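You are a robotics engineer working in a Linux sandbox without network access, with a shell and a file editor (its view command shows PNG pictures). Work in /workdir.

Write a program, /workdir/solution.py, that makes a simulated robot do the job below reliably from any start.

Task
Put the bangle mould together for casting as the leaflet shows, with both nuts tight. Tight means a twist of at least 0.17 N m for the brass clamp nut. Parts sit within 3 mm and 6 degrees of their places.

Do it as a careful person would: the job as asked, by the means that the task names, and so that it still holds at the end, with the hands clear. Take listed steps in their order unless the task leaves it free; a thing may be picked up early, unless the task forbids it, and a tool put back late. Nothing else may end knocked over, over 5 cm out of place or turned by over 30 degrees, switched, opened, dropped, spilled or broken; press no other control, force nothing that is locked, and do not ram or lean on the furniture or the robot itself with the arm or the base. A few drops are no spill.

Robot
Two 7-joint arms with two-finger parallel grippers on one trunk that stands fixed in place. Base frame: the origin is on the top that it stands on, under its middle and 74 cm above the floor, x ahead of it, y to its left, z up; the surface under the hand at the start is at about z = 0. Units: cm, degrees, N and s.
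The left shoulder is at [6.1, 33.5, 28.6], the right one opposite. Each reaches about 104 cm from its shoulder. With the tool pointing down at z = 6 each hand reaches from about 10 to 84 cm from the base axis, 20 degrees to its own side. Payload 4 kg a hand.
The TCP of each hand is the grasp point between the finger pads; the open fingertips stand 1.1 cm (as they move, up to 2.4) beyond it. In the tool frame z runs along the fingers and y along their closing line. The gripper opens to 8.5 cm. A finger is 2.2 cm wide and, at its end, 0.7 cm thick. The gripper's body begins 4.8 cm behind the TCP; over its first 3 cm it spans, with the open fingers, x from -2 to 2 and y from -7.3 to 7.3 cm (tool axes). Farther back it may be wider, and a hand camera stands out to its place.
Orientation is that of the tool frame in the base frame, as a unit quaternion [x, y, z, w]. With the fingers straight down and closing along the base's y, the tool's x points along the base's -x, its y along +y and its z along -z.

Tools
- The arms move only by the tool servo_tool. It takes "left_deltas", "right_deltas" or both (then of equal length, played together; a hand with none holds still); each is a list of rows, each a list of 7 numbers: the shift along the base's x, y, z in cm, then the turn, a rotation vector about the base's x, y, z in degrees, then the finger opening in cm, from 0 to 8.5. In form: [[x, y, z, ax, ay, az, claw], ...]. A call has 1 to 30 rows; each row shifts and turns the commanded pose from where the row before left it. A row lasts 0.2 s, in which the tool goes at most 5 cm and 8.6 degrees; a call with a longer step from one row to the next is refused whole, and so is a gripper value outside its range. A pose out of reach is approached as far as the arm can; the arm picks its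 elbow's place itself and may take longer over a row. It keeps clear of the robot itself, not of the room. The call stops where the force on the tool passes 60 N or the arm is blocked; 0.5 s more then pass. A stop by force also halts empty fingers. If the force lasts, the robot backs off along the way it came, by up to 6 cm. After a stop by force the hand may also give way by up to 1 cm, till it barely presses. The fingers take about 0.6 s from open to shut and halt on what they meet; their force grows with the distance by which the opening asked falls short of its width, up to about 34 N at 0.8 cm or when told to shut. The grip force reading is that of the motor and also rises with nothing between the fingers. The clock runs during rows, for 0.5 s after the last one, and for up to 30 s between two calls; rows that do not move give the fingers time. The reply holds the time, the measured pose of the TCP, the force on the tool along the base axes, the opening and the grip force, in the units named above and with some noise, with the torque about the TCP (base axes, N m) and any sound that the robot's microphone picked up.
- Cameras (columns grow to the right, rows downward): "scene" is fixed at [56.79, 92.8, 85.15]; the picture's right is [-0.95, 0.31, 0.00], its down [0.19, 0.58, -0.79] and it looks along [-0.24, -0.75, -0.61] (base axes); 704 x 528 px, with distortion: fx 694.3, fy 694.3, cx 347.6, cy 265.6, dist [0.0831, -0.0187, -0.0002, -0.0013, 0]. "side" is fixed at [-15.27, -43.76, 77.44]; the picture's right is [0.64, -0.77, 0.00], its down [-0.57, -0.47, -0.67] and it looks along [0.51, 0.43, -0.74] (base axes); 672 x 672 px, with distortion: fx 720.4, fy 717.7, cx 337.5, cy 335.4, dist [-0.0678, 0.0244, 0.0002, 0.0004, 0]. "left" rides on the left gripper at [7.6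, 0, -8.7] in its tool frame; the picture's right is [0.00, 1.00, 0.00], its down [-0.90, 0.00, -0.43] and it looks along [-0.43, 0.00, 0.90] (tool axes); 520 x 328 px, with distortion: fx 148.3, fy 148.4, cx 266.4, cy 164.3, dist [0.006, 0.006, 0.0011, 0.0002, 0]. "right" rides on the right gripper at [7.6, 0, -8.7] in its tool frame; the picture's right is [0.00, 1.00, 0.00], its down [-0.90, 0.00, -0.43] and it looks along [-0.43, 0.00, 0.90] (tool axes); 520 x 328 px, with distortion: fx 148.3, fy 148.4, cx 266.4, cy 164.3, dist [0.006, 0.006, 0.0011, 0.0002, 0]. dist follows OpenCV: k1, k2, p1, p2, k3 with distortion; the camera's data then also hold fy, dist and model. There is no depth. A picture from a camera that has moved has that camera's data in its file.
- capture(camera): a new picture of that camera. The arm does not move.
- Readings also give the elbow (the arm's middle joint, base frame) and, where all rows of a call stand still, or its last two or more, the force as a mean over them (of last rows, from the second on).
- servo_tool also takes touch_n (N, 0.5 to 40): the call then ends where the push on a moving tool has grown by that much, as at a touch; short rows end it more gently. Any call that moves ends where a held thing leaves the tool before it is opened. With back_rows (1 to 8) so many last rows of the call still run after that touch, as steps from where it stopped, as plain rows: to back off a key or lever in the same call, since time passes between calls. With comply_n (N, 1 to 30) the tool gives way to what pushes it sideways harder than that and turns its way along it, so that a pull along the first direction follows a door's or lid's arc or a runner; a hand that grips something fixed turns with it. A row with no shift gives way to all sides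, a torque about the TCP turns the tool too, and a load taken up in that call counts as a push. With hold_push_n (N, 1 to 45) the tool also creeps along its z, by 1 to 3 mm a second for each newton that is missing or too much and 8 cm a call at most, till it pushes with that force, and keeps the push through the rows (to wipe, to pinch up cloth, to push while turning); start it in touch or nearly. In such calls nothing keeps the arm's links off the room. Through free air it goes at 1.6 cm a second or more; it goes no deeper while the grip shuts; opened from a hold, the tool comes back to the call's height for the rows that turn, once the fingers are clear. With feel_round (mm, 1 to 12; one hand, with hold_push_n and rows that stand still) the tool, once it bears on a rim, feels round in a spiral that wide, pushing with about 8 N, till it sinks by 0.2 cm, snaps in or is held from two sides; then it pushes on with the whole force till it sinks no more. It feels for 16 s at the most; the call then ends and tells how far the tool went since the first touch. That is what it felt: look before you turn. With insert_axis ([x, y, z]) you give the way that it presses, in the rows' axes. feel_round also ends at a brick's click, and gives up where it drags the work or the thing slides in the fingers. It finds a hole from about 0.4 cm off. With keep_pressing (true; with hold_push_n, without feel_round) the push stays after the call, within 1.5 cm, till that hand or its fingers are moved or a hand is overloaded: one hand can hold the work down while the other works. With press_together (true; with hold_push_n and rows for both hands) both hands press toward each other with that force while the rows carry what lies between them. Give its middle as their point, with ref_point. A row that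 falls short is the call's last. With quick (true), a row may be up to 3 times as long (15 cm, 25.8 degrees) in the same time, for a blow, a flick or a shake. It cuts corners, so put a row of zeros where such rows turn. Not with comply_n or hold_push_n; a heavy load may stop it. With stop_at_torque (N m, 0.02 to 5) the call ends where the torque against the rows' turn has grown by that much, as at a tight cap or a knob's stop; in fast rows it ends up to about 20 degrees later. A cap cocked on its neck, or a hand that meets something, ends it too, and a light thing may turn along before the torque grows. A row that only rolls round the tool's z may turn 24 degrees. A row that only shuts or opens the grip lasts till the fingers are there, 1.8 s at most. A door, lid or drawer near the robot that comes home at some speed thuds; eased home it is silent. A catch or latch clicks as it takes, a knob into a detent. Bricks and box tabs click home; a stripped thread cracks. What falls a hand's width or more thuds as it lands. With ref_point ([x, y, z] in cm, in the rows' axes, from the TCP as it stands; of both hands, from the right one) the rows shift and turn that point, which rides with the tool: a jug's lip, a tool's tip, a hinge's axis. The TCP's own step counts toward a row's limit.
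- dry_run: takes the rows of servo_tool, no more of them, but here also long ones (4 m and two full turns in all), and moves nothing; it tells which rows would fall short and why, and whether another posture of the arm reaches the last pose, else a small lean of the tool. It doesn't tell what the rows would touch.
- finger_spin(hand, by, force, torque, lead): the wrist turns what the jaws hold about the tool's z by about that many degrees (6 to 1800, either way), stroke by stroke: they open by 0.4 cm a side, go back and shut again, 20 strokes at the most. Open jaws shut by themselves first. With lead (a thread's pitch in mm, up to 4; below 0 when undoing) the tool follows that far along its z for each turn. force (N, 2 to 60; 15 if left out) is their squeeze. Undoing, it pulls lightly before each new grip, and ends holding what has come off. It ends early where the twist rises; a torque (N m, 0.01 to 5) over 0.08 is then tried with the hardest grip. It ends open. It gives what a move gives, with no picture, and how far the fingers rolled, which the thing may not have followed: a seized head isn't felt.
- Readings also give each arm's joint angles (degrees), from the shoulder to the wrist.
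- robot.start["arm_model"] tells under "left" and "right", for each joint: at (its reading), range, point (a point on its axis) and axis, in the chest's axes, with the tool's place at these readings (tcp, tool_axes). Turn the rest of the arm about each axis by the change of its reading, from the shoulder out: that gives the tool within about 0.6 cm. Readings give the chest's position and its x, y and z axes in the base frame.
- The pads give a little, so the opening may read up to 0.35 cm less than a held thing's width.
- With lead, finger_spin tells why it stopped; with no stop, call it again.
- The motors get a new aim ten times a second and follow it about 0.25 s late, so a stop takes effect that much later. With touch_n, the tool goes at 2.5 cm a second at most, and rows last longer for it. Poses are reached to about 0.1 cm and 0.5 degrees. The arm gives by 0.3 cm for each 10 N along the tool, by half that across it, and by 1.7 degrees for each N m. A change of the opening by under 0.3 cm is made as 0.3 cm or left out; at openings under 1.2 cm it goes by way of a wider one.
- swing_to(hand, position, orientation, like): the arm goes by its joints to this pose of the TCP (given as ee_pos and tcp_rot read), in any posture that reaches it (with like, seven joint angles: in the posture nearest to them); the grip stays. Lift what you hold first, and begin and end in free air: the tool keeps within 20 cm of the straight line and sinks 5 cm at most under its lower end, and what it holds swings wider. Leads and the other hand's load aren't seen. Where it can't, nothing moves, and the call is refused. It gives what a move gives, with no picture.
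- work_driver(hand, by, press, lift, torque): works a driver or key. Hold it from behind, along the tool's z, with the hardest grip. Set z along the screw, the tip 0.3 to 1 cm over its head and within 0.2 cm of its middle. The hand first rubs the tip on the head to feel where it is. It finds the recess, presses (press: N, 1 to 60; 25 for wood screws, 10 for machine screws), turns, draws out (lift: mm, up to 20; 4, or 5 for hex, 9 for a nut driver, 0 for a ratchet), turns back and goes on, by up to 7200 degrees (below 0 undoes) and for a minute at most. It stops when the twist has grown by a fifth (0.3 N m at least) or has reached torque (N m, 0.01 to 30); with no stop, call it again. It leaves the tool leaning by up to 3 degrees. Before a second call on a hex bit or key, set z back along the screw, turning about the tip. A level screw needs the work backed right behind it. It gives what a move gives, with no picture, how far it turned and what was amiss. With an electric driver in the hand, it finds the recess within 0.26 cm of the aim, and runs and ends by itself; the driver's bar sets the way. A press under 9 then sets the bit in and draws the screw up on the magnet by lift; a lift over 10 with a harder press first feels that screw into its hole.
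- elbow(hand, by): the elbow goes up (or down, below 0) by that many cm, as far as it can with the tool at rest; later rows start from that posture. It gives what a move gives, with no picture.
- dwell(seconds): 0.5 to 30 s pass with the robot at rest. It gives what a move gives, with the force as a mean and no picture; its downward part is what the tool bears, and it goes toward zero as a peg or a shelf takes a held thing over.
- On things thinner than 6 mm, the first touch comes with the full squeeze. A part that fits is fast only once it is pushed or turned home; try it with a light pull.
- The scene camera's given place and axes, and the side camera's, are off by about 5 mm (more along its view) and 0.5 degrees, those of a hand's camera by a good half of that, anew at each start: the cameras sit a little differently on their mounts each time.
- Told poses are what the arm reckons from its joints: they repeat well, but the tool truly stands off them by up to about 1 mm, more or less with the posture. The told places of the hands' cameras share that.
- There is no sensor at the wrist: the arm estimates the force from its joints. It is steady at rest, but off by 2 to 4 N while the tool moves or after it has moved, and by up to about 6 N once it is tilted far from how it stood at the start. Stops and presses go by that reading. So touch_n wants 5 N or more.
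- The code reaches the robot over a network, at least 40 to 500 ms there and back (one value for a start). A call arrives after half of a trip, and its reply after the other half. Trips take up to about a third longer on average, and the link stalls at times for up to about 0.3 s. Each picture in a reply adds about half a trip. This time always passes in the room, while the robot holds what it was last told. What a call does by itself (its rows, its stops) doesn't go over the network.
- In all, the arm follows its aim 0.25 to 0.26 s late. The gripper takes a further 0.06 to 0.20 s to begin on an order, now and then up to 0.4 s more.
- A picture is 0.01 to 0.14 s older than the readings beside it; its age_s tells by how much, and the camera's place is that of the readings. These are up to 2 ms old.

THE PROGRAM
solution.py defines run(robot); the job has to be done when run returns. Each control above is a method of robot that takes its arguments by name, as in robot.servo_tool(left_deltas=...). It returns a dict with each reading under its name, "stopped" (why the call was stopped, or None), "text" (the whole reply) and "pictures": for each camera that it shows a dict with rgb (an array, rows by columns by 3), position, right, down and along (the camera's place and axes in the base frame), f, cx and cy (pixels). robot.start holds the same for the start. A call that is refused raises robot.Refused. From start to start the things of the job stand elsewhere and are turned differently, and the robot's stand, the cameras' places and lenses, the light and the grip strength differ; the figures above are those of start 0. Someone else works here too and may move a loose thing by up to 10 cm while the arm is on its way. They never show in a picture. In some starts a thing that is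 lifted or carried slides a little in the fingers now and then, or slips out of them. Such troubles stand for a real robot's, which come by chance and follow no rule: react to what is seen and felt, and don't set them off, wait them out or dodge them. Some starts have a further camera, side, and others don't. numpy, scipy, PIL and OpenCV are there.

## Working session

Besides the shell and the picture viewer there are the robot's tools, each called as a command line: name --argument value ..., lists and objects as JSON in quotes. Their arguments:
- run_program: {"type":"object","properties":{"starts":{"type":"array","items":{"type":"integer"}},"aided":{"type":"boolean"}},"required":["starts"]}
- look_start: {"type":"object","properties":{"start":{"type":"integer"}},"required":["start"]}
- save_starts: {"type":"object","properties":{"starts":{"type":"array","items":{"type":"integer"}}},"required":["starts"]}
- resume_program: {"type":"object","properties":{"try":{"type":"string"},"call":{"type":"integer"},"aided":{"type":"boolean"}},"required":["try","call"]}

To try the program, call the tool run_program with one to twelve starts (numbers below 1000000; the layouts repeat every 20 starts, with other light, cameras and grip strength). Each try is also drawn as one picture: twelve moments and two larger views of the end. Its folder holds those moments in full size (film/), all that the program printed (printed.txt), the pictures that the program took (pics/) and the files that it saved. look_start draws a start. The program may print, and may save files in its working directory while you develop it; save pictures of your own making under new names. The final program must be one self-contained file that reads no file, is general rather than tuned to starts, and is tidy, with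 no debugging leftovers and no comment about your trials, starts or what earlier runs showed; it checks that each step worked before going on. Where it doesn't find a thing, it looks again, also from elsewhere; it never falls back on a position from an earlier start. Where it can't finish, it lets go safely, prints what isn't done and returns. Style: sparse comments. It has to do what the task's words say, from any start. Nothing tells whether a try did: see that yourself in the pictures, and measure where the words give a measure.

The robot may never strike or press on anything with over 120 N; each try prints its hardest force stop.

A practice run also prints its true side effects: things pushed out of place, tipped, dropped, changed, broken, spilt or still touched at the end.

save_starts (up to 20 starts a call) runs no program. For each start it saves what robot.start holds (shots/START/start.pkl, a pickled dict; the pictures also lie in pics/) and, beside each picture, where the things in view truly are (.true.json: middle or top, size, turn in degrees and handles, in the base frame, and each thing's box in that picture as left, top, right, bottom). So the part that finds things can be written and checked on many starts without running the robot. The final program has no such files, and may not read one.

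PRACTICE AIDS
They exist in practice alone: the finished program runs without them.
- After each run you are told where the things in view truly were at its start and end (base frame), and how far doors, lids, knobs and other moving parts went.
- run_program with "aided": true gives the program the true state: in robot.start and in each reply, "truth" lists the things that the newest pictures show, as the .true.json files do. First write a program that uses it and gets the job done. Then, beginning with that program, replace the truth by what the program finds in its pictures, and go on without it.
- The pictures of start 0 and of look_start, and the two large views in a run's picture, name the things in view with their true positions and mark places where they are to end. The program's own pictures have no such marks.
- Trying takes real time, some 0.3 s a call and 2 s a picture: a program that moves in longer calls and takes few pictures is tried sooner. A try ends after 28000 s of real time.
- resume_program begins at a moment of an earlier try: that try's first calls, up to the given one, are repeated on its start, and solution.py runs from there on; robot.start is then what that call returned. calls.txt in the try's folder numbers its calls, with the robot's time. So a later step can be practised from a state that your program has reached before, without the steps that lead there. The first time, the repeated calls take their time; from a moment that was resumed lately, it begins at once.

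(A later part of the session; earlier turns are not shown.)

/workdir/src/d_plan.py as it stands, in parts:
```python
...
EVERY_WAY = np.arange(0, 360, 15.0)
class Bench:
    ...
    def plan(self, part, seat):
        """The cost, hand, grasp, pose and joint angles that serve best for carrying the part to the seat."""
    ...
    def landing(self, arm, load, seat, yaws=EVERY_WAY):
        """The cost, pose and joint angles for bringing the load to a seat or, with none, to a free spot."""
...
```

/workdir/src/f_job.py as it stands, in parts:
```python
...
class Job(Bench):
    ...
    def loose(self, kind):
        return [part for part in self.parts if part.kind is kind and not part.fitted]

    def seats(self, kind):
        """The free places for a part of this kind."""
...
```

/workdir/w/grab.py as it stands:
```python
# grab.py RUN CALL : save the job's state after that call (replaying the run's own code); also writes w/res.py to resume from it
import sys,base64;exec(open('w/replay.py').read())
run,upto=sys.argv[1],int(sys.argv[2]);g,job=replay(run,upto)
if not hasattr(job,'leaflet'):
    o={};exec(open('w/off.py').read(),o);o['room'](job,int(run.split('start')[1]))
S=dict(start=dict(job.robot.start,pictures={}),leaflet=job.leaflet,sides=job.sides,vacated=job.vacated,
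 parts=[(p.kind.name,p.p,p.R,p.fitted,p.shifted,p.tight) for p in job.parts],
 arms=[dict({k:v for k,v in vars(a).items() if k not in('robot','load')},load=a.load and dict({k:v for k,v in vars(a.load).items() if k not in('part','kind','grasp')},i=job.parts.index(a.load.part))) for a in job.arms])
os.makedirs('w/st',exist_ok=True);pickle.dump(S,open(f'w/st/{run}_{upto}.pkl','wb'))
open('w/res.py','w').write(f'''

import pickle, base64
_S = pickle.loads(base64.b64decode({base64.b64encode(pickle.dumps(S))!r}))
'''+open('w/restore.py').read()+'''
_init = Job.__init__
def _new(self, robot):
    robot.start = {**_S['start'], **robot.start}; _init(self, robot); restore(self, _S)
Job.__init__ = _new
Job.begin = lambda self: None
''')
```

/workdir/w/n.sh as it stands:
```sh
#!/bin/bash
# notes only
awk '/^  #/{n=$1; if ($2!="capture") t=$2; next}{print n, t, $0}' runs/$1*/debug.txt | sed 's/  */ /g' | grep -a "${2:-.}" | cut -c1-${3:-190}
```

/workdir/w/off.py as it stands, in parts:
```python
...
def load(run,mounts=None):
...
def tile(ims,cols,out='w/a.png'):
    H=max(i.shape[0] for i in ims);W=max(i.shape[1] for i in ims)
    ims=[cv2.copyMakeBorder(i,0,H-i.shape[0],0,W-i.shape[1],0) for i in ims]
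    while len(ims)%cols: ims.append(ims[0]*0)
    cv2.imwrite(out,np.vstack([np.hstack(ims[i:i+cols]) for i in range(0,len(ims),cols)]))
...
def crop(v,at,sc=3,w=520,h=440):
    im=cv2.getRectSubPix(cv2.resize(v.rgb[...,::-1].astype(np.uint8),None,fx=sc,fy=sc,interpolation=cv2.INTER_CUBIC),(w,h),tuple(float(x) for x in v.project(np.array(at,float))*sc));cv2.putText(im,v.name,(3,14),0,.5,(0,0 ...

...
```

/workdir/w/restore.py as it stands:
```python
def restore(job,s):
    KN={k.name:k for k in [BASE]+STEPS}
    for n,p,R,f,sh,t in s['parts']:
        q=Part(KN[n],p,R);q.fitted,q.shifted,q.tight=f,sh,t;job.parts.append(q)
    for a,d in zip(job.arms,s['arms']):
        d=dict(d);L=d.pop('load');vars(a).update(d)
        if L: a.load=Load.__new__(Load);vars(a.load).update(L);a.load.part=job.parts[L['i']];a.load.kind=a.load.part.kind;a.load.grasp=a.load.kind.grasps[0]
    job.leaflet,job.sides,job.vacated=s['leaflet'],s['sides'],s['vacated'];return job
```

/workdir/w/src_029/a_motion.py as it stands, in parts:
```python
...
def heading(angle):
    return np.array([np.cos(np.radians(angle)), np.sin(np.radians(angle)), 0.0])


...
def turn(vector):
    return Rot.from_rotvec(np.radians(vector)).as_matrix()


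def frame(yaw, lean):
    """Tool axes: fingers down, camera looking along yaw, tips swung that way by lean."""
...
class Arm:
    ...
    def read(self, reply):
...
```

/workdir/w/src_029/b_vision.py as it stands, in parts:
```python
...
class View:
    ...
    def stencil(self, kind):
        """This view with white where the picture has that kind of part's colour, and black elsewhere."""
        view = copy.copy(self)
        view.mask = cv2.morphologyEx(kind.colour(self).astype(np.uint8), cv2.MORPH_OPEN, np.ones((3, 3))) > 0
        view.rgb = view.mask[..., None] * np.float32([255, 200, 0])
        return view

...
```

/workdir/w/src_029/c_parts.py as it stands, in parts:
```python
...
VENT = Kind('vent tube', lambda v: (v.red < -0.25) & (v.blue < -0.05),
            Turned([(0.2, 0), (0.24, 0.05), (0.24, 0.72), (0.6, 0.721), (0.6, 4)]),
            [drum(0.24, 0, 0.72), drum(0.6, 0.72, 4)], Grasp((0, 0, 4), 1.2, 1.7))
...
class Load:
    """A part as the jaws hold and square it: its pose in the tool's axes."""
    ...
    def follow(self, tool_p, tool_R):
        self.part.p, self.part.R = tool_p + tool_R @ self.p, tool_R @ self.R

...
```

```bash
cd /workdir; ls runs | tail -14; grep -n "" runs/038_start91/debug.txt | sed -n '/PICK vent/,$p' | cut -c1-260 | head -90
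```

```text
037_start52
037_start58
038_start82
038_start83
038_start84
038_start85
038_start86
038_start87
038_start88
038_start90
038_start91
038_start92
038_start94
038_start98
575:PICK vent tube left [ 20.49 -28.38   3.56 -94.41  30.  ] [ 71.03  48.12   0.    98.71 -65.68  12.58 -94.31] RELAY 
576:   route 1.3 z25
577:  #375 1115.8 swing_to r {'position': [28.0, -34.0, 25.0]} [27.96, -34.04, 25.03] F [0.1, -2.4, 1.8] T [0.33, -0.08, -0.21] w 3.88 0.0 J [-3, -8, 1, 125, 0, 63, 3]
578:   route 1.3 z10
579:  #376 1121.8 swing_to l {'position': [27.320474347884463, -22.528724601072224, 10.0]} [27.31, -22.53, 9.95] F [0.7, 0.8, -0.8] T [-0.16, 0.21, 0.08] w 8.48 0.1 J [61, 39, 0, 102, -52, 21, -99]
580:  #377 1122.8 servo_tool l  [27.33, -22.55, 8.9] F [-0.4, -0.4, 0.2] T [0.13, -0.19, 0.28] w 8.48 0.1 J [60, 40, -2, 103, -54, 19, -97]
581:  #378 capture {'camera': 'left'}
582:  #379 1124.7 servo_tool l  [20.44, -28.36, 8.87] F [1.4, 0.1, -0.7] T [-0.21, 0.19, 0.01] w 8.48 0.0 J [74, 42, 5, 98, -52, 19, -110]
583:  #380 capture {'camera': 'left'}
584:   locate vent tube [ 20.15 -28.83   0.52] t90 y83.3 r0.69 m0.67 c0.83; [ 20.25 -28.14   0.68] t98 y-97.5 r0.67 m0.62 c0.86;
585:TROUBLE the vent tube keeps moving
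586:PICK vent tube right [ 20.39 -26.77   2.74  83.3  -40.  ] [ 38.68  49.71 -25.   132.15  42.55  51.75 159.31]  
587:   route -0.2 z25
588:  #381 1137.5 swing_to l {'position': [28.0, 34.0, 25.0]} [27.97, 34.0, 25.01] F [0.3, -0.5, -0.5] T [0.14, 0.06, 0.23] w 8.53 0.2 J [0, -8, 3, 125, 0, 63, 2]
589:   route 1.3 z10
590:  #382 1146.9 swing_to r {'position': [20.392301511892082, -26.76779085742555, 10.0]} [20.39, -26.8, 10.03] F [-0.4, -2.0, 0.0] T [0.31, -0.11, 0.06] w 3.88 0.0 J [37, 36, -26, 132, 31, 60, 172]
591:  #383 1147.9 servo_tool r  [20.37, -26.78, 8.79] F [-0.7, 0.8, 0.8] T [0.09, -0.08, 0.12] w 8.53 0.0 J [37, 38, -27, 132, 33, 59, 170]
592:  #384 capture {'camera': 'right'}
593:  #385 1149.2 servo_tool r  [20.37, -26.78, 8.79] F [-0.7, 0.7, 0.9] T [0.11, -0.08, 0.13] w 8.53 0.1 J [37, 38, -27, 132, 33, 59, 170]
594:  #386 capture {'camera': 'right'}
595:   locate vent tube [ 20.07 -28.83   0.16] t90 y84.0 r0.84 m0.82 c0.79; [ 20.07 -28.84   0.1 ] t90 y84.0 r0.81 m0.82 c0.79;
596:  #387 1152.0 servo_tool r  [20.24, -26.76, 8.79] F [1.1, -0.6, 1.7] T [0.21, 0.1, -0.12] w 2.39 0.0 J [37, 39, -29, 132, 34, 59, 168]
597:  #388 1153.0 servo_tool r  [20.24, -26.76, 8.79] F [1.1, -0.6, 1.5] T [0.19, 0.09, -0.11] w 2.39 0.0 J [37, 39, -29, 132, 34, 59, 168]
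598:  #389 1156.1 servo_tool r {'touch_n': 7} [20.29, -26.72, 3.25] F [-1.0, 0.3, 2.3] T [0.17, -0.21, 0.0] w 2.39 0.0 J [38, 49, -28, 132, 43, 53, 158]
599:  #390 1158.0 servo_tool r {'touch_n': 7} [20.27, -26.72, 2.58] F [-0.9, 0.2, 1.4] T [0.09, -0.15, 0.0] w 2.39 0.1 J [38, 51, -27, 132, 44, 52, 157] stopped in row 6 (right hand): the force on the tool changed by as much as was asked; the commanded pose no
600:  #391 1159.1 servo_tool r  [20.27, -26.76, 2.67] F [-0.8, 0.0, 0.3] T [0.03, -0.12, -0.01] w 2.39 0.0 J [38, 50, -27, 132, 44, 53, 157]
601:  #392 1160.7 servo_tool r  [20.27, -26.76, 2.67] F [-0.7, 0.1, 0.3] T [0.02, -0.12, -0.03] w 1.16 23.8 J [38, 50, -27, 132, 44, 53, 157]
602:  #393 capture {'camera': 'right'}
603:   in hand [ 0.19  0.   -0.14] 0.0 0.54  [0.54 0.55 0.56 0.56 0.61 0.51]
604:  #394 1162.6 servo_tool r  [20.28, -26.73, 5.11] F [-0.3, -0.3, -1.8] T [-0.24, -0.04, -0.12] w 1.16 23.5 J [36, 46, -30, 132, 41, 56, 160]
605:  #395 capture {'camera': 'right'}
606:   in hand [-1.41  0.    1.66] 0.0 0.63 CHANGED [0.57 0.57 0.63 0.58 0.51 0.4 ]
607:   route 1.3 z12
608:  #396 1164.5 servo_tool r  [20.25, -26.79, 12.05] F [-0.7, -0.6, 0.3] T [-0.01, -0.09, -0.19] w 1.16 23.6 J [26, 37, -44, 131, 34, 69, 165]
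609:   route 1.3 z22 1.3 z12
610:  #397 1170.5 swing_to r {'position': [28.0, -5.0, 22.0]} [28.01, -4.99, 22.05] F [-1.0, -1.4, 0.0] T [0.15, -0.27, 0.0] w 1.16 23.4 J [51, 12, -1, 110, 0, 58, 128]
611:  #398 1178.7 swing_to r {'position': [22.517832096981756, 2.653248691480119, 12.283905109292787]} [22.53, 2.61, 12.32] F [0.1, -2.2, 1.2] T [0.13, -0.29, -0.26] w 1.16 23.3 J [52, 57, -1, 71, -17, 100, -18]
612:  #399 capture {'camera': 'right'}
613:   in hand [-0.06 -0.   -0.05] -0.0 0.70  [0.7  0.68 0.3  0.31 0.68 0.6 ]
614:  #400 1180.8 servo_tool r  [30.07, 3.29, 12.29] F [-0.7, -1.5, 2.3] T [0.14, -0.43, -0.18] w 1.16 23.3 J [47, 64, 0, 54, -14, 110, -16]
615:  #401 capture {'camera': 'right'}
616:   in hand [-0.06 -0.   -0.05] -0.0 0.60  [0.6  0.59 0.43 0.44 0.58 0.53]
617:  #402 1182.8 servo_tool r  [25.6, 11.15, 12.26] F [0.0, -2.4, 1.3] T [0.18, -0.36, -0.32] w 1.16 23.0 J [54, 70, -2, 41, -19, 115, -26]
618:  #403 capture {'camera': 'right'}
619:   in hand [-0.06 -0.   -0.05] -0.0 0.69  [0.69 0.7  0.55 0.55 0.59 0.58]
620:   track plate [-0.06  0.04  0.  ] 0.27 m0.72 s0.64
621:PLACE vent tube [ 25.6   11.11   7.28 210.    50.08] [ 54.23  73.69   0.    41.29 -19.74 111.28 -23.54]
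622:  #404 1184.8 servo_tool r  [24.47, 12.53, 10.02] F [-0.7, -1.6, 1.6] T [0.05, -0.43, -0.11] w 1.16 23.2 J [55, 72, -2, 39, -20, 114, -27]
623:  #405 1188.7 servo_tool r {'touch_n': 7} [24.5, 12.58, 7.13] F [-1.1, -0.1, 3.1] T [0.12, -0.55, 0.05] w 1.16 23.8 J [55, 75, -2, 39, -20, 112, -26]
624:   gauge -0.9
625:  #406 1190.1 servo_tool r  [24.51, 12.59, 10.13] F [-1.3, -1.6, 1.5] T [0.08, -0.39, -0.08] w 1.16 23.4 J [55, 72, -2, 39, -20, 114, -27]
626:  #407 1191.6 servo_tool r  [25.53, 11.21, 8.82] F [-0.3, -1.2, 1.6] T [0.07, -0.33, -0.13] w 1.16 23.5 J [54, 72, -2, 41, -19, 112, -25]
627:  #408 1192.6 servo_tool r  [25.53, 11.23, 8.87] F [-0.2, -1.2, 1.8] T [0.07, -0.36, -0.13] w 1.16 23.3 J [54, 72, -2, 41, -19, 112, -25]
628:  #409 1195.9 servo_tool r {'touch_n': 7} [25.5, 11.2, 6.56] F [0.8, -0.6, 1.7] T [0.13, -0.34, -0.12] w 1.16 23.4 J [54, 74, -2, 41, -19, 110, -24]
629:   lowered 0 -0.7 [0. 0. 0.] 0.0
630:   route 1.2 z12
631:  #410 1197.4 servo_tool r  [25.56, 11.19, 12.05] F [-0.4, -0.9, 2.1] T [0.1, -0.46, -0.28] w 1.16 23.1 J [54, 70, -2, 41, -19, 115, -26]
632:  #411 1199.6 swing_to r {'position': [22.449098101304365, 2.7089868931650365, 12.28390510929272]} [22.48, 2.69, 12.32] F [0.2, -0.6, 1.8] T [0.13, -0.23, -0.12] w 1.16 23.6 J [51, 57, -2, 70, -16, 99, -19]
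633:  #412 capture {'camera': 'right'}
634:   in hand [-0.09  0.   -0.08] 0.0 0.64  [0.64 0.64 0.32 0.34 0.7 ]
635:  #413 1201.7 servo_tool r  [30.04, 3.37, 12.3] F [-1.8, -0.8, 2.0] T [0.19, -0.5, -0.12] w 1.16 23.1 J [47, 64, 0, 54, -14, 110, -16]
636:  #414 capture {'camera': 'right'}
637:   in hand [-0.1   0.   -0.09] 0.0 0.63  [0.63 0.67 0.42 0.42 0.68 0.51]
638:  #415 1203.7 servo_tool r  [25.47, 11.18, 12.26] F [0.2, -1.7, 2.5] T [0.17, -0.31, -0.38] w 1.16 23.2 J [54, 70, -2, 41, -19, 115, -26]
639:  #416 capture {'camera': 'right'}
640:   in hand [-0.09 -0.   -0.08] -0.0 0.64  [0.64 0.64 0.51 0.56 0.73]
641:   track plate [-0.02 -0.    0.  ] -0.02 m0.72 s0.65
642:PLACE vent tube [ 25.53  11.17   7.28 210.    50.08] [ 54.31  73.7    0.    41.27 -19.8  111.27 -23.61]
643:  #417 1205.7 servo_tool r  [24.45, 12.58, 9.97] F [0.4, -1.8, 3.6] T [0.48, -0.51, -0.18] w 1.16 23.1 J [55, 72, -2, 39, -20, 114, -27]
644:  #418 1209.6 servo_tool r {'touch_n': 7} [24.5, 12.59, 7.14] F [0.1, -2.2, 3.0] T [0.25, -0.52, -0.32] w 1.16 23.4 J [55, 75, -2, 39, -20, 112, -26]
645:   gauge -0.9
646:  #419 1211.0 servo_tool r  [24.51, 12.58, 10.08] F [-0.2, -1.2, 1.4] T [0.18, -0.42, -0.16] w 1.16 23.2 J [55, 72, -2, 39, -20, 114, -27]
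647:  #420 1212.5 servo_tool r  [25.45, 11.15, 8.84] F [-0.6, -1.4, 5.0] T [0.37, -0.6, -0.06] w 1.16 23.2 J [54, 72, -2, 42, -19, 112, -25]
648:  #421 1213.5 servo_tool r  [25.44, 11.15, 8.84] F [-0.5, -1.4, 5.0] T [0.37, -0.58, -0.09] w 1.16 23.3 J [54, 72, -2, 42, -19, 112, -25]
649:  #422 1216.8 servo_tool r {'touch_n': 7} [25.45, 11.19, 6.55] F [-1.8, -1.6, 2.6] T [0.2, -0.67, -0.02] w 1.16 23.3 J [54, 74, -2, 41, -18, 110, -24]
650:   lowered 0 -0.7 [0. 0. 0.] 0.0
651:   route 1.2 z12
652:  #423 1218.3 servo_tool r  [25.52, 11.18, 11.94] F [0.2, -1.8, 2.6] T [0.17, -0.58, -0.2] w 1.16 23.3 J [54, 70, -2, 41, -19, 115, -26]
653:  #424 1220.4 swing_to r {'position': [22.428342142744402, 2.7036269645966655, 12.283905109292515]} [22.4, 2.7, 12.3] F [0.5, -0.1, 2.1] T [0.08, -0.32, -0.02] w 1.16 24.2 J [52, 57, -1, 71, -16, 99, -18]
654:  #425 capture {'camera': 'right'}
655:   in hand [-0.09  0.   -0.08] -0.0 0.63  [0.63 0.63 0.31 0.35 0.7 ]
656:  #426 1222.5 servo_tool r  [29.97, 3.37, 12.24] F [-1.4, -1.5, 2.3] T [0.19, -0.44, -0.19] w 1.16 23.0 J [47, 64, 0, 54, -14, 110, -16]
657:  #427 capture {'camera': 'right'}
658:   in hand [-0.1   0.   -0.09] 0.0 0.65  [0.65 0.66 0.42 0.39 0.69 0.5 ]
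659:  #428 1224.6 servo_tool r  [25.46, 11.18, 12.3] F [0.0, -2.5, 2.5] T [0.29, -0.39, -0.21] w 1.16 23.4 J [54, 70, -2, 41, -19, 115, -26]
660:  #429 capture {'camera': 'right'}
661:   in hand [-0.09 -0.   -0.07] -0.0 0.60  [0.6  0.61 0.48 0.61 0.7 ]
662:   track plate [0.03 0.01 0.  ] -0.03 m0.73 s0.65
663:PLACE vent tube [ 25.51  11.16   7.28 210.    50.08] [ 54.32  73.67   0.    41.34 -19.8  111.22 -23.61]
664:  #430 1226.6 servo_tool r  [24.51, 12.54, 9.98] F [1.3, -1.4, 2.7] T [0.18, -0.26, -0.27] w 1.16 23.0 J [55, 73, -2, 39, -20, 114, -27]
```

```bash
cd /workdir; cat w/s.sh; grep -v "^  #" runs/038_start91/debug.txt | grep -v "route\|in hand" | sed -n '/PICK vent/,$p' | cut -c1-230 | tail -62; cat w/replay.py; cat w/t53.py; cat w/t35.py; cat w/t20.py
```

```text
#!/bin/bash
# compact story of a run
w/n.sh $1 "TROUBLE\|PICK\|lowered\|pressed\|CHANGED\|SPIN\|calib\|nut \[\|gauge\|REVIEW\|SQUARE" 400 | python3 -c "
import sys,re
out=[];last=None
for l in sys.stdin:
    w=l.split();n,t=w[0],w[1];r=' '.join(w[2:])
    if w[2]=='PICK':
        m=re.search(r'PICK (.*) (left|right) \[(.*?)\]',r);g=m[3].split();s=f'\n{n} {t} {m[1]} {m[2][0]} {float(g[0]):.0f},{float(g[1]):.0f} y{float(g[3]):.0f} l{float(g[4]):.0f}'+' RELAY'*('RELAY' in r)+(' TURNED'+r.split('CORNER')[1] if 'CORNER' in r else '')
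    elif w[2]=='lowered': s=f'{float(w[4]):.1f}' if w[3]!='0' else f'L:{float(w[4]):.1f}'
    elif w[2]=='gauge': s='G:'+w[3]
    elif w[2]=='SQUARE': s=n+' SQ'+r[r.rindex('['):]
    elif w[2]=='REVIEW': s=f'\n{n} {t} REVIEW'
    elif w[2]=='pressed': s=f'P:{float(w[4]):.2f}'
    elif w[2]=='TROUBLE': s=n+' !'+r[8:70]
    elif 'CHANGED' in r: s=n+' CH'+r[7:r.index('CHANGED')]
    elif w[2]=='SPIN': s=f'\n{n} {t} SPIN {w[3]}'
    elif w[2]=='calib': s='cal '+w[3][0]+' %.2f'%float(w[-1])
    elif w[2]=='nut': s='N%.2f/'%float(w[-2])+w[-1]
    else: continue
    if s!=last or w[2]=='lowered': out.append(s)
    last=s
print(' '.join(out))"
   gauge -0.9
   lowered 0 -0.7 [0. 0. 0.] 0.0
   track plate [-0.02 -0.    0.  ] -0.02 m0.72 s0.65
PLACE vent tube [ 25.53  11.17   7.28 210.    50.08] [ 54.31  73.7    0.    41.27 -19.8  111.27 -23.61]
   gauge -0.9
   lowered 0 -0.7 [0. 0. 0.] 0.0
   track plate [0.03 0.01 0.  ] -0.03 m0.73 s0.65
PLACE vent tube [ 25.51  11.16   7.28 210.    50.08] [ 54.32  73.67   0.    41.34 -19.8  111.22 -23.61]
   gauge -0.9
   lowered 0 -0.7 [0. 0. 0.] 0.0
   track plate [-0.01 -0.    0.  ] 0.06 m0.76 s0.65
PLACE vent tube [ 25.54  11.17   7.28 210.    50.08] [ 54.3   73.71   0.    41.24 -19.8  111.29 -23.61]
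   gauge -0.9
   lowered 0 -0.7 [0. 0. 0.] 0.0
TROUBLE the vent tube does not go into its place
PICK vent tube left [ 26.56  24.75   2.99 -45.11 -35.  ] [  49.56   47.01   25.    118.41   -9.39   52.05 -153.21]  
   locate vent tube [25.25 24.99  1.05] t90 y128.5 r0.75 m0.73 c0.85; [25.26 24.99  1.09] t96 y130.7 r0.72 m0.75 c0.87;
TROUBLE the vent tube keeps moving
PICK vent tube left [ 24.68  25.71   3.31 128.52  15.  ] [ 29.5   32.03   0.   138.9   13.98  23.66   8.46] RELAY 
   locate vent tube [25.28 25.03  1.09] t90 y129.5 r0.88 m0.74 c0.92; [25.28 25.03  1.09] t90 y129.5 r0.81 m0.75 c0.93;
TROUBLE the vent tube lies awkwardly
PICK vent tube left [ 24.3   26.36   3.33 164.73  15.  ] [ 18.28  32.05   0.   138.58  -1.88  24.37  -1.19] RELAY 
   locate vent tube [25.15 26.12  1.05] t90 y164.1 r0.90 m0.76 c0.92; [25.15 26.12  1.05] t90 y164.1 r0.84 m0.77 c0.93;
TROUBLE the vent tube lies awkwardly
PICK vent tube left [ 24.28  26.38   3.02 164.81  15.  ] [ 18.23  32.68   0.   138.71  -1.95  23.61  -1.14] RELAY 
   locate vent tube [25.23 26.14  1.06] t90 y164.5 r0.92 m0.77 c0.93; [25.22 26.14  1.06] t90 y164.4 r0.83 m0.77 c0.93;
TROUBLE the vent tube lies awkwardly
PICK vent tube left [ 24.31  26.44   3.03 165.16  15.  ] [ 18.    32.65   0.   138.71  -2.03  23.64  -1.19] RELAY 
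   locate vent tube [25.18 26.17  1.05] t90 y164.1 r0.92 m0.78 c0.92; [25.17 26.18  1.05] t90 y164.0 r0.84 m0.78 c0.92;
TROUBLE the vent tube lies awkwardly
PICK vent tube left [ 24.29  26.39   3.3  164.82  15.  ] [ 18.2   32.11   0.   138.62  -1.89  24.27  -1.19] RELAY 
   locate vent tube [25.13 26.15  1.04] t90 y163.9 r0.88 m0.74 c0.92; [25.13 26.15  1.04] t90 y163.8 r0.80 m0.75 c0.92;
TROUBLE the vent tube lies awkwardly
PICK vent tube left [ 24.31  26.34   3.06 164.82  15.  ] [ 18.29  32.6    0.   138.63  -1.99  23.76  -1.18] RELAY 
   locate vent tube [25.19 26.11  1.06] t90 y164.0 r0.92 m0.78 c0.91; [24.8  26.21  1.06] t90 y-16.1 r0.66 m0.64 c0.85;
TROUBLE the vent tube lies awkwardly
PICK vent tube left [ 24.26  26.36   3.31 164.82  15.  ] [ 18.27  32.07   0.   138.66  -1.94  24.26  -1.22] RELAY 
   locate vent tube [25.12 26.1   1.05] t90 y164.9 r0.93 m0.79 c0.91; [25.12 26.1   1.05] t90 y164.7 r0.85 m0.79 c0.91;
TROUBLE the vent tube lies awkwardly
PICK vent tube left [ 24.31  26.37   3.31 164.95  15.  ] [ 18.19  32.1    0.   138.57  -1.96  24.33  -1.24] RELAY 
   locate vent tube [25.19 26.13  1.05] t90 y164.1 r0.90 m0.75 c0.93; [25.18 26.13  1.05] t90 y164.0 r0.82 m0.75 c0.93;
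TROUBLE the vent tube lies awkwardly
PICK vent tube left [ 24.28  26.41   3.11 164.95  15.  ] [ 18.13  32.49   0.   138.71  -1.97  23.8   -1.18] RELAY 
   locate vent tube [25.16 26.19  1.03] t90 y164.4 r0.92 m0.79 c0.92; [25.16 26.19  1.03] t90 y164.3 r0.83 m0.77 c0.92;
TROUBLE the vent tube lies awkwardly
PICK vent tube left [ 24.29  26.36   3.07 164.95  15.  ] [ 18.21  32.58   0.   138.68  -2.02  23.74  -1.2 ] RELAY 
   locate vent tube [25.18 26.12  1.06] t90 y164.3 r0.94 m0.80 c0.92; [25.18 26.12  1.06] t90 y164.1 r0.86 m0.80 c0.92;
TROUBLE the vent tube lies awkwardly
PICK vent tube left [ 24.33  26.39   3.04 165.06  15.  ] [ 18.11  32.64   0.   138.64  -2.03  23.72  -1.2 ] RELAY 
   locate vent tube [25.17 26.16  1.05] t90 y164.9 r0.90 m0.77 c0.91; [25.15 26.16  1.04] t90 y164.6 r0.82 m0.76 c0.91;
TROUBLE the vent tube lies awkwardly
GAVE UP Traceback (most recent call last):
  File "solution.py", line 1621, in run
    job.assemble()
    ~~~~~~~~~~~~^^
  File "solution.py", line 1598, in assemble
    self.to_do()[0][1]()
    ~~~~~~~~~~~~~~~~~~^^
  File "solution.py", line 1472, in attempt
    raise Trouble(f'the {kind.name} lies awkwardly')
<run_path>.Trouble: the vent tube lies awkwardly

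import sys,glob,pickle,types,os,time
class Done(BaseException): pass
class Replay:
    class Refused(Exception): pass
    def __init__(s,run,upto=10**9):
        d='runs/'+run;s.log=pickle.load(open(d+'/log.pkl','rb'));s.start=s.log[0][2];s.i=0;s.upto=upto
        import cv2
        s.start=dict(s.start,pictures={c:dict(p,rgb=cv2.imread(f'{d}/pics/000_{c}.png')[...,::-1]) for c,p in s.start['pictures'].items() if c in('left','right')})
        f=[f for f in sorted(glob.glob(d+'/pics/*.png'),key=lambda f:int(f.split('/')[-1].split('_')[0])) if '/000_' not in f]
        s.files=f[-sum(len(o['pictures']) for _,_,o in s.log[1:]):]
    def __getattr__(s,name):
        def call(**kw):
            import cv2
            s.i+=1
            if s.i>=len(s.log) or s.i>s.upto: raise Done('end')
            n,k,o=s.log[s.i]
            if n!=name: raise Done(f'mismatch {s.i} {n} {name}')
            o=dict(o);o['pictures']={c:dict(p,rgb=cv2.imread(s.files.pop(0))[...,::-1]) for c,p in o['pictures'].items()}
            return o
        return call
def replay(run,upto=10**9,own=True,quiet=True):
    g={}
    src=open(f'runs/{run}/solution.py').read().split("_log = open('debug.txt'")[0] if own else ''.join(open(f).read() for f in sorted(glob.glob('src/*.py')))
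    exec(compile(src,'sol','exec'),g);g['np'].set_printoptions(suppress=True,precision=2,linewidth=170)
    r=Replay(run,upto);g['note']=(lambda *a:None) if quiet else (lambda *a:print(r.i,*a));job=g['Job'](r)
    try: job.assemble()
    except (Done,g['Trouble']) as e: print('stopped',r.i,repr(e))
    return g,job
exec(open('w/off.py').read())
arms,V,log=load('038_start91')
print([c for c in V if 370<c<505])
ims=[]
for c in [c for c in V if 374<c<404]+[c for c in V if 448<c<505][::2]:
    v=V[c];at=v.tool_p+v.tool_R@[0,0,2.5] if v.opening<2 else ([20,-27.5,.6] if c<400 else [25,26,1])
    ims.append(crop(v,at,3,400,320))
tile(ims[:25],5)
# coverage of displaced parts: t35.py seed count [wall]
exec(open('w/off.py').read())
def note(*a): pass
log=pickle.load(open('runs/017_start42/log.pkl','rb'));rob=types.SimpleNamespace(start=log[0][2])
WALL=[58,63,53,63,58,53,53,63,67,48,58,53,53,67,58,63,63,53,58,58]
def sample(rng):
    while 1:
        n=int(rng.integers(20));job=Job(rob);job.parts=truth(n)
        for p in job.parts:
            if p.kind is BASE: p.p[2]=0
        room(job,n)
        step=rng.integers(8)
        for kind in STEPS[:step]:
            part=job.loose(kind)[0];seat=job.seats(kind)[0]
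            if kind.big: job.vacated.append(np.r_[part.middle[:2],.5])
            part.p,part.R,part.fitted=seat.p,turn([0,0,seat.yaw]),True
        kind=STEPS[step];L=job.loose(kind);part=L[rng.integers(len(L))]
        c=part.middle+rng.uniform(3,10)*heading(rng.uniform(0,360));z=min(.5,max(0,part.heights.min()))
        if not kind.big and (not part.upright or rng.random()<(.2 if kind is NUT else .7)):
            part.R=turn([0,0,rng.uniform(0,360)])@turn([0,76 if kind is CONE else 80 if kind is NUT else 90,0])
        part.p=part.p+c-part.middle;part.p[2]+=z-part.heights.min()
        P=part.at(kind.points)[:,:2];O=np.concatenate([o.at(o.kind.points)[:,:2] for o in job.parts if o is not part])
        if np.linalg.norm(P[:,None]-O,axis=2).min()<1.5 or np.hypot(P[:,0]-6.1,abs(P[:,1])-33.5).min()<6 or np.hypot(*P.T).min()<9: continue
        fx,fy,_=job.leaflet.T
        if (np.maximum(np.interp(P[:,1],fy,fx)-P[:,0],np.maximum(fy[0]-P[:,1],P[:,1]-fy[1]))<1.5).any() or P[:,1].min()<-WALL[n]+1.5: continue
        if any(np.linalg.norm((o.middle-part.middle)[:2])<5 for o in job.parts if o.kind.big and o is not part): continue
        return n,job,part
if __name__=='__main__':
    rng=np.random.default_rng(int(sys.argv[1]));bad=0;N=int(sys.argv[2])
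    for i in range(N):
        n,job,part=sample(rng);t=time.time()
        if len(sys.argv)>3 and i not in map(int,sys.argv[3].split(',')): continue
        r=job.plan(part,None)
        ok=np.isfinite(r[0]) or any(np.isfinite(job.plan(part,s)[0]) for s in job.seats(part.kind))
        if not ok or len(sys.argv)>3: bad+=not ok;print(i,n,part.kind.name,part.middle.round(1),'up' if part.upright else 'ax%.0f'%bearing(part.R[:,2]),'yaw%.0f'%part.yaw,'%.1fs'%(time.time()-t),*((r[0].round(1),r[1].side,r[2].turned,r[3]) if np.isfinite(r[0]) else ()),flush=True)
    print(bad,'of',N)
exec(open('w/off.py').read())
log=pickle.load(open('runs/017_start42/log.pkl','rb'));rob=types.SimpleNamespace(start=log[0][2])
print(rob.start['arm_model']['left']['range'])
def note(*a): pass
for n in map(int,sys.argv[1:]) if len(sys.argv)>1 else range(20):
    job=Job(rob);job.parts=truth(n)
    for p in job.parts:
        if p.kind is BASE: p.p[2]=0
    room(job,n)
    out=[]
    for kind in STEPS:
        try:
            part,seat,arm,grasp,grip,joints=job.next_move(kind)
            out.append(f'{kind.name[:4]} {arm.side[0]}{grip[4]:.0f}'+' CORNER'*bool(grasp.turned))
            if not seat:
                L=arm.load=Load(part,grasp,grip[:3],frame(*grip[3:]));L.home=grip,joints;job.travel=lambda *a:0;job.set_down=lambda arm,pose:L.follow(pose[:3],frame(*pose[3:]));job.shift(arm);arm.load=None
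                part,seat,arm,grasp,grip,joints=job.next_move(kind);out[-1]+=f' RELAY {arm.side[0]}{grip[4]:.0f} {bool(seat)}';seat=seat or job.seats(kind)[0]
        except Trouble as e:
            part=job.loose(kind)[0];out.append(f'{kind.name[:4]} FAIL{part.middle}');seat=job.seats(kind)[0]
        if kind.big: job.vacated.append(np.r_[part.middle[:2],.5])
        part.p,part.R,part.fitted=seat.p,turn([0,0,seat.yaw]),True
    print(n,' | '.join(out))
```

```bash
cd /workdir; (time python w/grab.py 038_start91 474) 2>&1 | tail -5; cp w/res.py w/res_91_474.py; (time python w/grab.py 038_start86 290) 2>&1 | tail -5;  w/s.sh 038_start86 | tail -8 | cut -c1-600; grep "^  #" runs/038_start91/debug.txt | sed -n '455,480p' | cut -c1-150
```

```text
stopped 399 Done('mismatch 399 capture swing_to')

real	1m47.838s
user	1m47.758s
sys	0m0.359s
stopped 276 Trouble('no hand can take the nut where it is')

real	2m36.524s
user	2m33.847s
sys	0m0.458s
cal l 0.97 cal r 0.95 
#33 104.0 core l 28,29 y165 l5 L:-0.0 
#68 178.0 half shell l 38,25 y181 l0 L:0.0 P:0.43 
#105 236.0 half shell l 38,32 y181 l0 L:0.0 P:0.46 
#150 301.8 plate r 38,-13 y163 l0 #165 CH [-0.01 0. 0.35] 0.0 0.91  #167 !the right arm: stopped (right hand): the held thing left the t 
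#184 365.6 plate r 39,-9 y199 l0 #200 CH [ 0.19 -0. -0.05] -1.8 0.69  L:0.7 0.7 0.6 0.3 0.3 0.2 0.2 0.2 0.2 
#243 452.6 nut r 41,-24 y150 l0 #259 !the right arm: stopped (right hand): the held thing left the t #276 !no hand can take the nut where it is
  #455 1293.8 servo_tool r  [26.65, 24.65, 9.98] F [-0.7, -2.3, 1.1] T [0.2, -0.2, -0.3] w 2.0 0.1 J [52, 51, 2, 82, -52, 56, 118]
  #456 1305.3 swing_to r {'position': [28.0, -34.0, 25.0]} [27.98, -33.98, 24.97] F [0.0, 0.6, 1.7] T [-0.15, -0.09, -0.08] w 2.0 0.0 J [-3, -8, 0, 12
  #457 1313.9 swing_to l {'position': [35.523662499975714, 23.952333692550116, 10.707319467593198]} [35.54, 23.92, 10.67] F [-0.4, -0.4, -0.2] T [-0.0
  #458 capture {'camera': 'left'}
  #459 1315.8 servo_tool l  [32.9, 31.09, 10.7] F [-0.6, -2.0, -1.8] T [0.52, 0.19, 0.06] w 8.48 0.0 J [40, 39, 29, 112, 1, 64, -147]
  #460 capture {'camera': 'left'}
  #461 1317.7 servo_tool l  [26.51, 24.79, 10.72] F [1.1, 1.3, -1.8] T [-0.03, 0.47, 0.01] w 8.48 0.1 J [51, 36, 27, 117, -4, 64, -156]
  #462 capture {'camera': 'left'}
  #463 1333.3 swing_to l {'position': [24.908346579066738, 34.70457035777725, 10.728020792220011]} [24.91, 34.7, 10.72] F [-0.6, -0.4, -0.3] T [-0.04,
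  #464 capture {'camera': 'left'}
  #465 1336.0 servo_tool l  [17.57, 20.05, 10.78] F [-0.8, 0.7, -1.1] T [-0.06, 0.2, -0.16] w 8.53 0.0 J [38, 17, -13, 138, 6, 41, -5]
  #466 capture {'camera': 'left'}
  #467 1337.9 servo_tool l  [24.66, 25.75, 10.76] F [-2.4, -1.2, -1.8] T [0.24, -0.24, -0.19] w 8.48 0.0 J [23, 18, -7, 135, 11, 42, 11]
  #468 capture {'camera': 'left'}
  #469 1342.4 servo_tool l  [24.69, 25.7, 10.76] F [-1.6, -0.4, -1.3] T [-0.06, -0.18, -0.04] w 2.37 0.1 J [23, 18, -7, 135, 11, 42, 10]
  #470 1343.4 servo_tool l  [24.68, 25.7, 10.76] F [-1.7, -0.5, -1.2] T [-0.04, -0.19, -0.07] w 2.37 0.0 J [23, 18, -7, 135, 11, 42, 11]
  #471 1346.9 servo_tool l {'touch_n': 7} [24.65, 25.71, 4.37] F [-0.7, -0.6, -0.5] T [0.08, 0.13, 0.24] w 2.37 0.1 J [26, 30, -4, 138, 16, 27, 5]
  #472 1348.8 servo_tool l {'touch_n': 7} [24.68, 25.67, 3.23] F [-0.1, 0.4, -0.4] T [-0.09, -0.05, 0.34] w 2.37 0.0 J [27, 32, -3, 139, 17, 24, 4]
  #473 1350.2 servo_tool l  [24.68, 25.66, 3.23] F [-0.1, 0.4, -0.3] T [-0.1, -0.07, 0.33] w 1.16 25.4 J [27, 32, -3, 139, 17, 24, 4]
  #474 capture {'camera': 'left'}
  #475 1352.0 servo_tool l  [24.64, 25.71, 5.72] F [-0.4, -0.9, -2.4] T [0.08, 0.19, -0.2] w 1.16 25.5 J [26, 27, -5, 138, 15, 30, 6]
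  #476 capture {'camera': 'left'}
  #477 1358.0 servo_tool l  [24.64, 25.74, 10.1] F [-0.9, -0.7, -2.0] T [0.14, -0.1, -0.06] w 1.16 25.0 J [23, 19, -7, 135, 12, 40, 10]
  #478 1359.5 swing_to l {'position': [24.35030642581537, 26.359611834409662, 10.0]} [24.38, 26.35, 10.04] F [-1.1, -0.9, -0.7] T [0.31, -0.03, 0.02] 
  #479 1360.8 servo_tool l  [24.29, 26.37, 5.68] F [-0.7, 0.1, -1.4] T [0.11, 0.06, 0.35] w 1.16 24.9 J [17, 27, -1, 138, -1, 30, -2]
  #480 1363.7 servo_tool l {'touch_n': 7} [24.35, 26.35, 3.26] F [-1.4, -0.7, 1.6] T [-0.02, -0.09, 0.13] w 1.16 25.3 J [17, 32, -1, 138, -1, 24, -2] 
```

```bash
cd /workdir; cat > w/t60.py <<'EOF'
exec(open('w/off.py').read());exec(open('w/restore.py').read())
def note(*a): pass
S=pickle.load(open('w/st/038_start91_474.pkl','rb'))
job=restore(Job(types.SimpleNamespace(start=S['start'])),S)
for a in job.arms: a.load=None
for p in job.parts: print(p.kind.name,p.p,p.yaw,p.fitted)
print(job.vacated)
vent=job.loose(VENT)[0];seat=job.seats(VENT)[0];print(seat.p)
for spot in job.vacated:
  for ax in range(0,360,30):
    vent.R=turn(90*heading(ax+90));vent.p=np.r_[spot[:2],1.1]-vent.R@VENT.middle
    t=time.time();r=job.plan(vent,seat)
    print(spot[:2],ax,np.round(r[0],1),*((r[1].side,r[3],r[4].round()) if len(r)>1 else ()),'%.1fs'%(time.time()-t),flush=True)
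EOF
python w/t60.py
```

```text
vent tube [23.809 27.513  1.091] -135.00000000000003 False
pouring cone [ 29.69  -15.028   0.473] -59.85815424270853 False
nut [15.867 10.676  3.929] 125.99043058221164 True
nut [21.687  2.747  3.924] 125.99464923672541 True
plate [18.761  6.751  3.2  ] 125.99348620477194 True
half shell [18.928  6.926  1.2  ] 126.9958782166901 True
half shell [18.947  6.739  1.2  ] -55.901530574729016 True
core [18.753  6.736  1.2  ] 126.02925340430238 True
base [18.774  6.753  0.   ] 126.00527968956578 True
[array([18.639, 31.708,  0.5  ]), array([29.366, 35.211,  0.5  ]), array([25.186, 26.136,  0.5  ]), array([ 29.734, -14.99 ,   0.5  ])]
[21.536  8.767  3.27 ]
[18.639 31.708] 0 5.1 left [ 20.715  31.708   3.278  -0.    -40.   ] [-16.  49. -25. 125.  18.  51. 156.] 1.3s
[18.639 31.708] 30 5.0 left [ 20.328  32.684   3.305  30.    -35.   ] [-35.  45. -25. 132.  11.  40. 151.] 1.1s
[18.639 31.708] 60 5.1 left [ 19.614  33.398   3.296  60.    -35.   ] [-54.  45. -25. 139.   2.  31. 148.] 1.0s
[18.639 31.708] 90 8.0 left [ 18.639  34.087   3.083  90.    -50.   ] [ -44.   56.   25.  138.  -47.   54. -151.] 1.2s
[18.639 31.708] 120 inf 1.2s
[18.639 31.708] 150 inf 1.2s
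[18.639 31.708] 180 inf 1.3s
[18.639 31.708] 210 inf 1.2s
[18.639 31.708] 240 inf 1.1s
[18.639 31.708] 270 5.9 left [ 18.639  29.632   3.25  -90.    -40.   ] [ 43.  49. -25. 140.  49.  47. 153.] 1.1s
[18.639 31.708] 300 5.1 left [ 19.614  30.018   3.296 -60.    -35.   ] [  57.   44.   25.  137.   -4.   35. -150.] 1.1s
[18.639 31.708] 330 5.1 left [ 20.328  30.732   3.305 -30.    -35.   ] [  39.   44.   25.  132.  -12.   42. -153.] 1.2s
[29.366 35.211] 0 4.9 left [ 31.317  35.211   3.332  -0.    -35.   ] [  14.   49.   25.  111.  -15.   61. -159.] 1.3s
[29.366 35.211] 30 4.6 left [ 31.056  36.186   3.305  30.    -35.   ] [-34.  50. -25. 111.  10.  57. 153.] 1.1s
[29.366 35.211] 60 4.4 left [ 30.341  36.9     3.296  60.    -35.   ] [-48.  48. -25. 118.  -1.  47. 146.] 1.1s
[29.366 35.211] 90 5.6 left [ 29.366  37.04    3.339  90.    -30.   ] [-58.  42. -25. 133. -16.  27. 142.] 1.3s
[29.366 35.211] 120 9.3 left [ 28.176  37.271   3.11  120.    -50.   ] [ -49.   56.   25.  140.  -69.   62. -154.] 1.4s
[29.366 35.211] 150 inf 1.2s
[29.366 35.211] 180 inf 3.0s
[29.366 35.211] 210 inf 2.6s
[29.366 35.211] 240 15.1 right [  28.176   33.15     3.11  -120.     -50.   ] [ 61.  60. -25. 101. -40. -40.  41.] 1.8s
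[29.366 35.211] 270 5.4 left [ 29.366  33.259   3.305 -90.    -35.   ] [  55.   44.   25.  137.   28.   25. -151.] 2.0s
[29.366 35.211] 300 4.6 left [ 30.341  33.521   3.296 -60.    -35.   ] [  42.   45.   25.  124.    7.   42. -145.] 2.0s
[29.366 35.211] 330 4.5 left [ 31.056  34.235   3.305 -30.    -35.   ] [  28.   48.   25.  114.   -5.   54. -151.] 1.1s
[25.186 26.136] 0 4.8 left [ 27.263  26.136   3.278  -0.    -40.   ] [ -8.  52. -25. 112.  11.  60. 155.] 1.2s
[25.186 26.136] 30 4.6 left [ 26.876  27.111   3.305  30.    -35.   ] [-23.  47. -25. 122.   2.  45. 148.] 1.1s
[25.186 26.136] 60 4.9 left [ 26.162  27.825   3.296  60.    -35.   ] [-38.  45. -25. 133. -12.  32. 147.] 1.2s
[25.186 26.136] 90 8.1 left [ 25.186  28.515   3.083  90.    -50.   ] [ -27.   56.   25.  139.  -62.   60. -153.] 1.4s
[25.186 26.136] 120 inf 1.5s
[25.186 26.136] 150 inf 1.4s
[25.186 26.136] 180 inf 1.3s
[25.186 26.136] 210 inf 1.4s
[25.186 26.136] 240 6.4 left [  24.211   24.446    3.332 -120.     -35.   ] [ 50.  45. -25. 142.  66.  48. 161.] 1.6s
[25.186 26.136] 270 5.1 left [ 25.186  24.184   3.305 -90.    -35.   ] [  72.   44.   25.  130.    8.   36. -147.] 2.0s
[25.186 26.136] 300 4.6 left [ 26.162  24.446   3.296 -60.    -35.   ] [  57.   46.   25.  121.   -4.   48. -150.] 2.4s
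[25.186 26.136] 330 4.9 left [ 26.876  25.16    3.305 -30.    -35.   ] [  42.   47.   25.  117.  -14.   56. -157.] 2.4s
[ 29.734 -14.99 ] 0 inf 2.5s
[ 29.734 -14.99 ] 30 8.9 right [ 31.532 -13.952   3.25   30.    -40.   ] [ 19.  58. -25.  91.  14.  75. 160.] 1.4s
[ 29.734 -14.99 ] 60 7.6 right [ 31.027 -12.751   2.962  60.    -55.   ] [  62.   67.   25.   80.   -6.   90. -156.] 1.6s
[ 29.734 -14.99 ] 90 7.8 right [ 29.734 -12.404   2.971  90.    -55.   ] [  78.   64.   25.   91.    5.   76. -149.] 1.6s
[ 29.734 -14.99 ] 120 11.6 left [ 28.544 -12.93    3.11  120.    -50.   ] [ 67.  53.   0. 138.  -6. -61.  -2.] 1.6s
[ 29.734 -14.99 ] 150 inf 1.4s
[ 29.734 -14.99 ] 180 inf 1.3s
[ 29.734 -14.99 ] 210 12.3 left [  27.495  -16.283    2.971 -150.     -55.   ] [  79.   73.  -25.   64.   65.   96. -150.] 1.5s
[ 29.734 -14.99 ] 240 inf 2.0s
[ 29.734 -14.99 ] 270 9.3 right [ 29.734 -17.576   2.971 -90.    -55.   ] [  -4.   62.   25.  141.  -82.   72. -153.] 1.6s
[ 29.734 -14.99 ] 300 8.7 right [ 30.772 -16.788   3.241 -60.    -40.   ] [-20.  49. -25. 125. -29.  33. 147.] 2.9s
[ 29.734 -14.99 ] 330 7.4 right [ 31.973 -16.283   2.971 -30.    -55.   ] [-11.  63. -25.  98. -11.  67. 148.] 3.3s
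```

```bash
cd /workdir; cat > w/t61.py <<'EOF'
exec(open('w/off.py').read());exec(open('w/restore.py').read())
def note(*a): pass
S=pickle.load(open('w/st/038_start91_474.pkl','rb'))
job=restore(Job(types.SimpleNamespace(start=S['start'])),S)
for a in job.arms: a.load=None
vent=job.loose(VENT)[0];seat=job.seats(VENT)[0];print(seat.p)
vent.R=turn(90*heading(164.8+90));vent.p=np.r_[25.2,26.1,1.05]-vent.R@VENT.middle
_,arm,grasp,grip,joints=job.plan(vent,None);print(grip,joints)
load=arm.load=Load(vent,grasp,grip[:3],frame(*grip[3:]));print(load.lean,load.upright,load.R)
for yaws in EVERY_WAY.reshape(8, -1):
    cost, pose, joints = job.landing(arm, load, None, yaws)
    if np.isfinite(cost):
        load.follow(pose[:3], frame(*pose[3:]))
        print(yaws,cost,pose,joints,vent.middle,vent.R[:,2],job.plan(load.part, job.seats(load.kind)[-1])[0])
    else: print(yaws,'inf')
EOF
python w/t61.py; grep "^  #" runs/038_start91/debug.txt | sed -n '474,480p' | cut -c1-250;  grep -A12 "#474 " runs/038_start91/debug.txt | cut -c1-200
```

```text
[21.536  8.767  3.27 ]
[ 24.316  26.34    3.282 164.8    15.   ] [ 18.285  32.153   0.    138.556  -1.931  24.287  -1.216]
105.00000000000001 False [[ 0.     0.259 -0.966]
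 [-1.     0.     0.   ]
 [ 0.     0.966  0.259]]
[ 0. 15. 30.] inf
[45. 60. 75.] inf
[ 90. 105. 120.] 1.166587243176773 [ 24.729  26.929   3.323 120.     15.   ] [ 29.454  31.674   0.    140.827  20.766  21.791  10.29 ] [25.186 26.136  1.091] [-0.5    0.866  0.   ] inf
[135. 150. 165.] 0.845310340982898 [ 24.302  26.373   3.323 165.     15.   ] [ 18.172  32.062   0.    138.589  -1.981  24.344  -1.255] [25.186 26.136  1.091] [-0.966  0.259  0.   ] inf
[180. 195. 210.] 0.9506022790765358 [ 24.271  26.136   3.323 180.     15.   ] [ 14.335  31.966   0.    139.122  -9.15   23.739  -5.475] [25.186 26.136  1.091] [-1.  0.  0.] inf
[225. 240. 255.] inf
[270. 285. 300.] inf
[315. 330. 345.] inf
  #474 capture {'camera': 'left'}
  #475 1352.0 servo_tool l  [24.64, 25.71, 5.72] F [-0.4, -0.9, -2.4] T [0.08, 0.19, -0.2] w 1.16 25.5 J [26, 27, -5, 138, 15, 30, 6]
  #476 capture {'camera': 'left'}
  #477 1358.0 servo_tool l  [24.64, 25.74, 10.1] F [-0.9, -0.7, -2.0] T [0.14, -0.1, -0.06] w 1.16 25.0 J [23, 19, -7, 135, 12, 40, 10]
  #478 1359.5 swing_to l {'position': [24.35030642581537, 26.359611834409662, 10.0]} [24.38, 26.35, 10.04] F [-1.1, -0.9, -0.7] T [0.31, -0.03, 0.02] w 1.16 25.5 J [17, 19, -1, 135, -1, 40, -2]
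  #479 1360.8 servo_tool l  [24.29, 26.37, 5.68] F [-0.7, 0.1, -1.4] T [0.11, 0.06, 0.35] w 1.16 24.9 J [17, 27, -1, 138, -1, 30, -2]
  #480 1363.7 servo_tool l {'touch_n': 7} [24.35, 26.35, 3.26] F [-1.4, -0.7, 1.6] T [-0.02, -0.09, 0.13] w 1.16 25.3 J [17, 32, -1, 138, -1, 24, -2] stopped in row 11 (left hand): the force on the tool changed by as much as was asked; the commanded 
  #474 capture {'camera': 'left'}
   in hand [-0.03 -0.    0.09] -0.0 0.87  [0.55 0.61 0.87 0.85]
  #475 1352.0 servo_tool l  [24.64, 25.71, 5.72] F [-0.4, -0.9, -2.4] T [0.08, 0.19, -0.2] w 1.16 25.5 J [26, 27, -5, 138, 15, 30, 6]
  #476 capture {'camera': 'left'}
   in hand [-0.01 -0.   -0.02] -0.0 0.87  [0.87 0.88]
   route 1.3 z10
  #477 1358.0 servo_tool l  [24.64, 25.74, 10.1] F [-0.9, -0.7, -2.0] T [0.14, -0.1, -0.06] w 1.16 25.0 J [23, 19, -7, 135, 12, 40, 10]
  #478 1359.5 swing_to l {'position': [24.35030642581537, 26.359611834409662, 10.0]} [24.38, 26.35, 10.04] F [-1.1, -0.9, -0.7] T [0.31, -0.03, 0.02] w 1.16 25.5 J [17, 19, -1, 135, -1, 40, -2]
  #479 1360.8 servo_tool l  [24.29, 26.37, 5.68] F [-0.7, 0.1, -1.4] T [0.11, 0.06, 0.35] w 1.16 24.9 J [17, 27, -1, 138, -1, 30, -2]
  #480 1363.7 servo_tool l {'touch_n': 7} [24.35, 26.35, 3.26] F [-1.4, -0.7, 1.6] T [-0.02, -0.09, 0.13] w 1.16 25.3 J [17, 32, -1, 138, -1, 24, -2] stopped in row 11 (left hand): the force on the to
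  #481 1365.2 servo_tool l  [24.35, 26.35, 3.26] F [-1.4, -0.7, 0.8] T [-0.06, -0.06, 0.11] w 2.0 0.1 J [17, 32, -1, 138, -1, 24, -2]
  #482 1367.1 servo_tool l  [24.33, 26.37, 7.75] F [-0.8, -0.2, -2.5] T [-0.03, 0.23, 0.17] w 2.0 0.1 J [17, 24, -2, 137, -1, 35, -2]
TROUBLE the vent tube lies awkwardly
```

```bash
cd /workdir; cat > w/t62.py <<'EOF'
exec(open('w/off.py').read())
arms,V,log=load('038_start91')
ims=[]
for c in (378,380,384,386,393,395):
    v=V[c];at=v.tool_p+v.tool_R@[0,0,2.5] if v.opening<2 else [20.1,-28.4,.6]
    ims.append(crop(v,at,5,400,400))
for c in (378,380,384,386,393,395):
    v=V[c].stencil(VENT);v.name=str(c);at=v.tool_p+v.tool_R@[0,0,2.5] if v.opening<2 else [20.1,-28.4,.6]
    v.rgb[~v.clear]+=[0,0,120]
    ims.append(crop(v,at,5,400,400))
tile(ims,6)
im=cv2.imread('w/a.png');cv2.imwrite('w/a.png',cv2.resize(im,None,fx=.75,fy=.75,interpolation=cv2.INTER_AREA))
EOF
python w/t62.py
```

```text
(no output)
```

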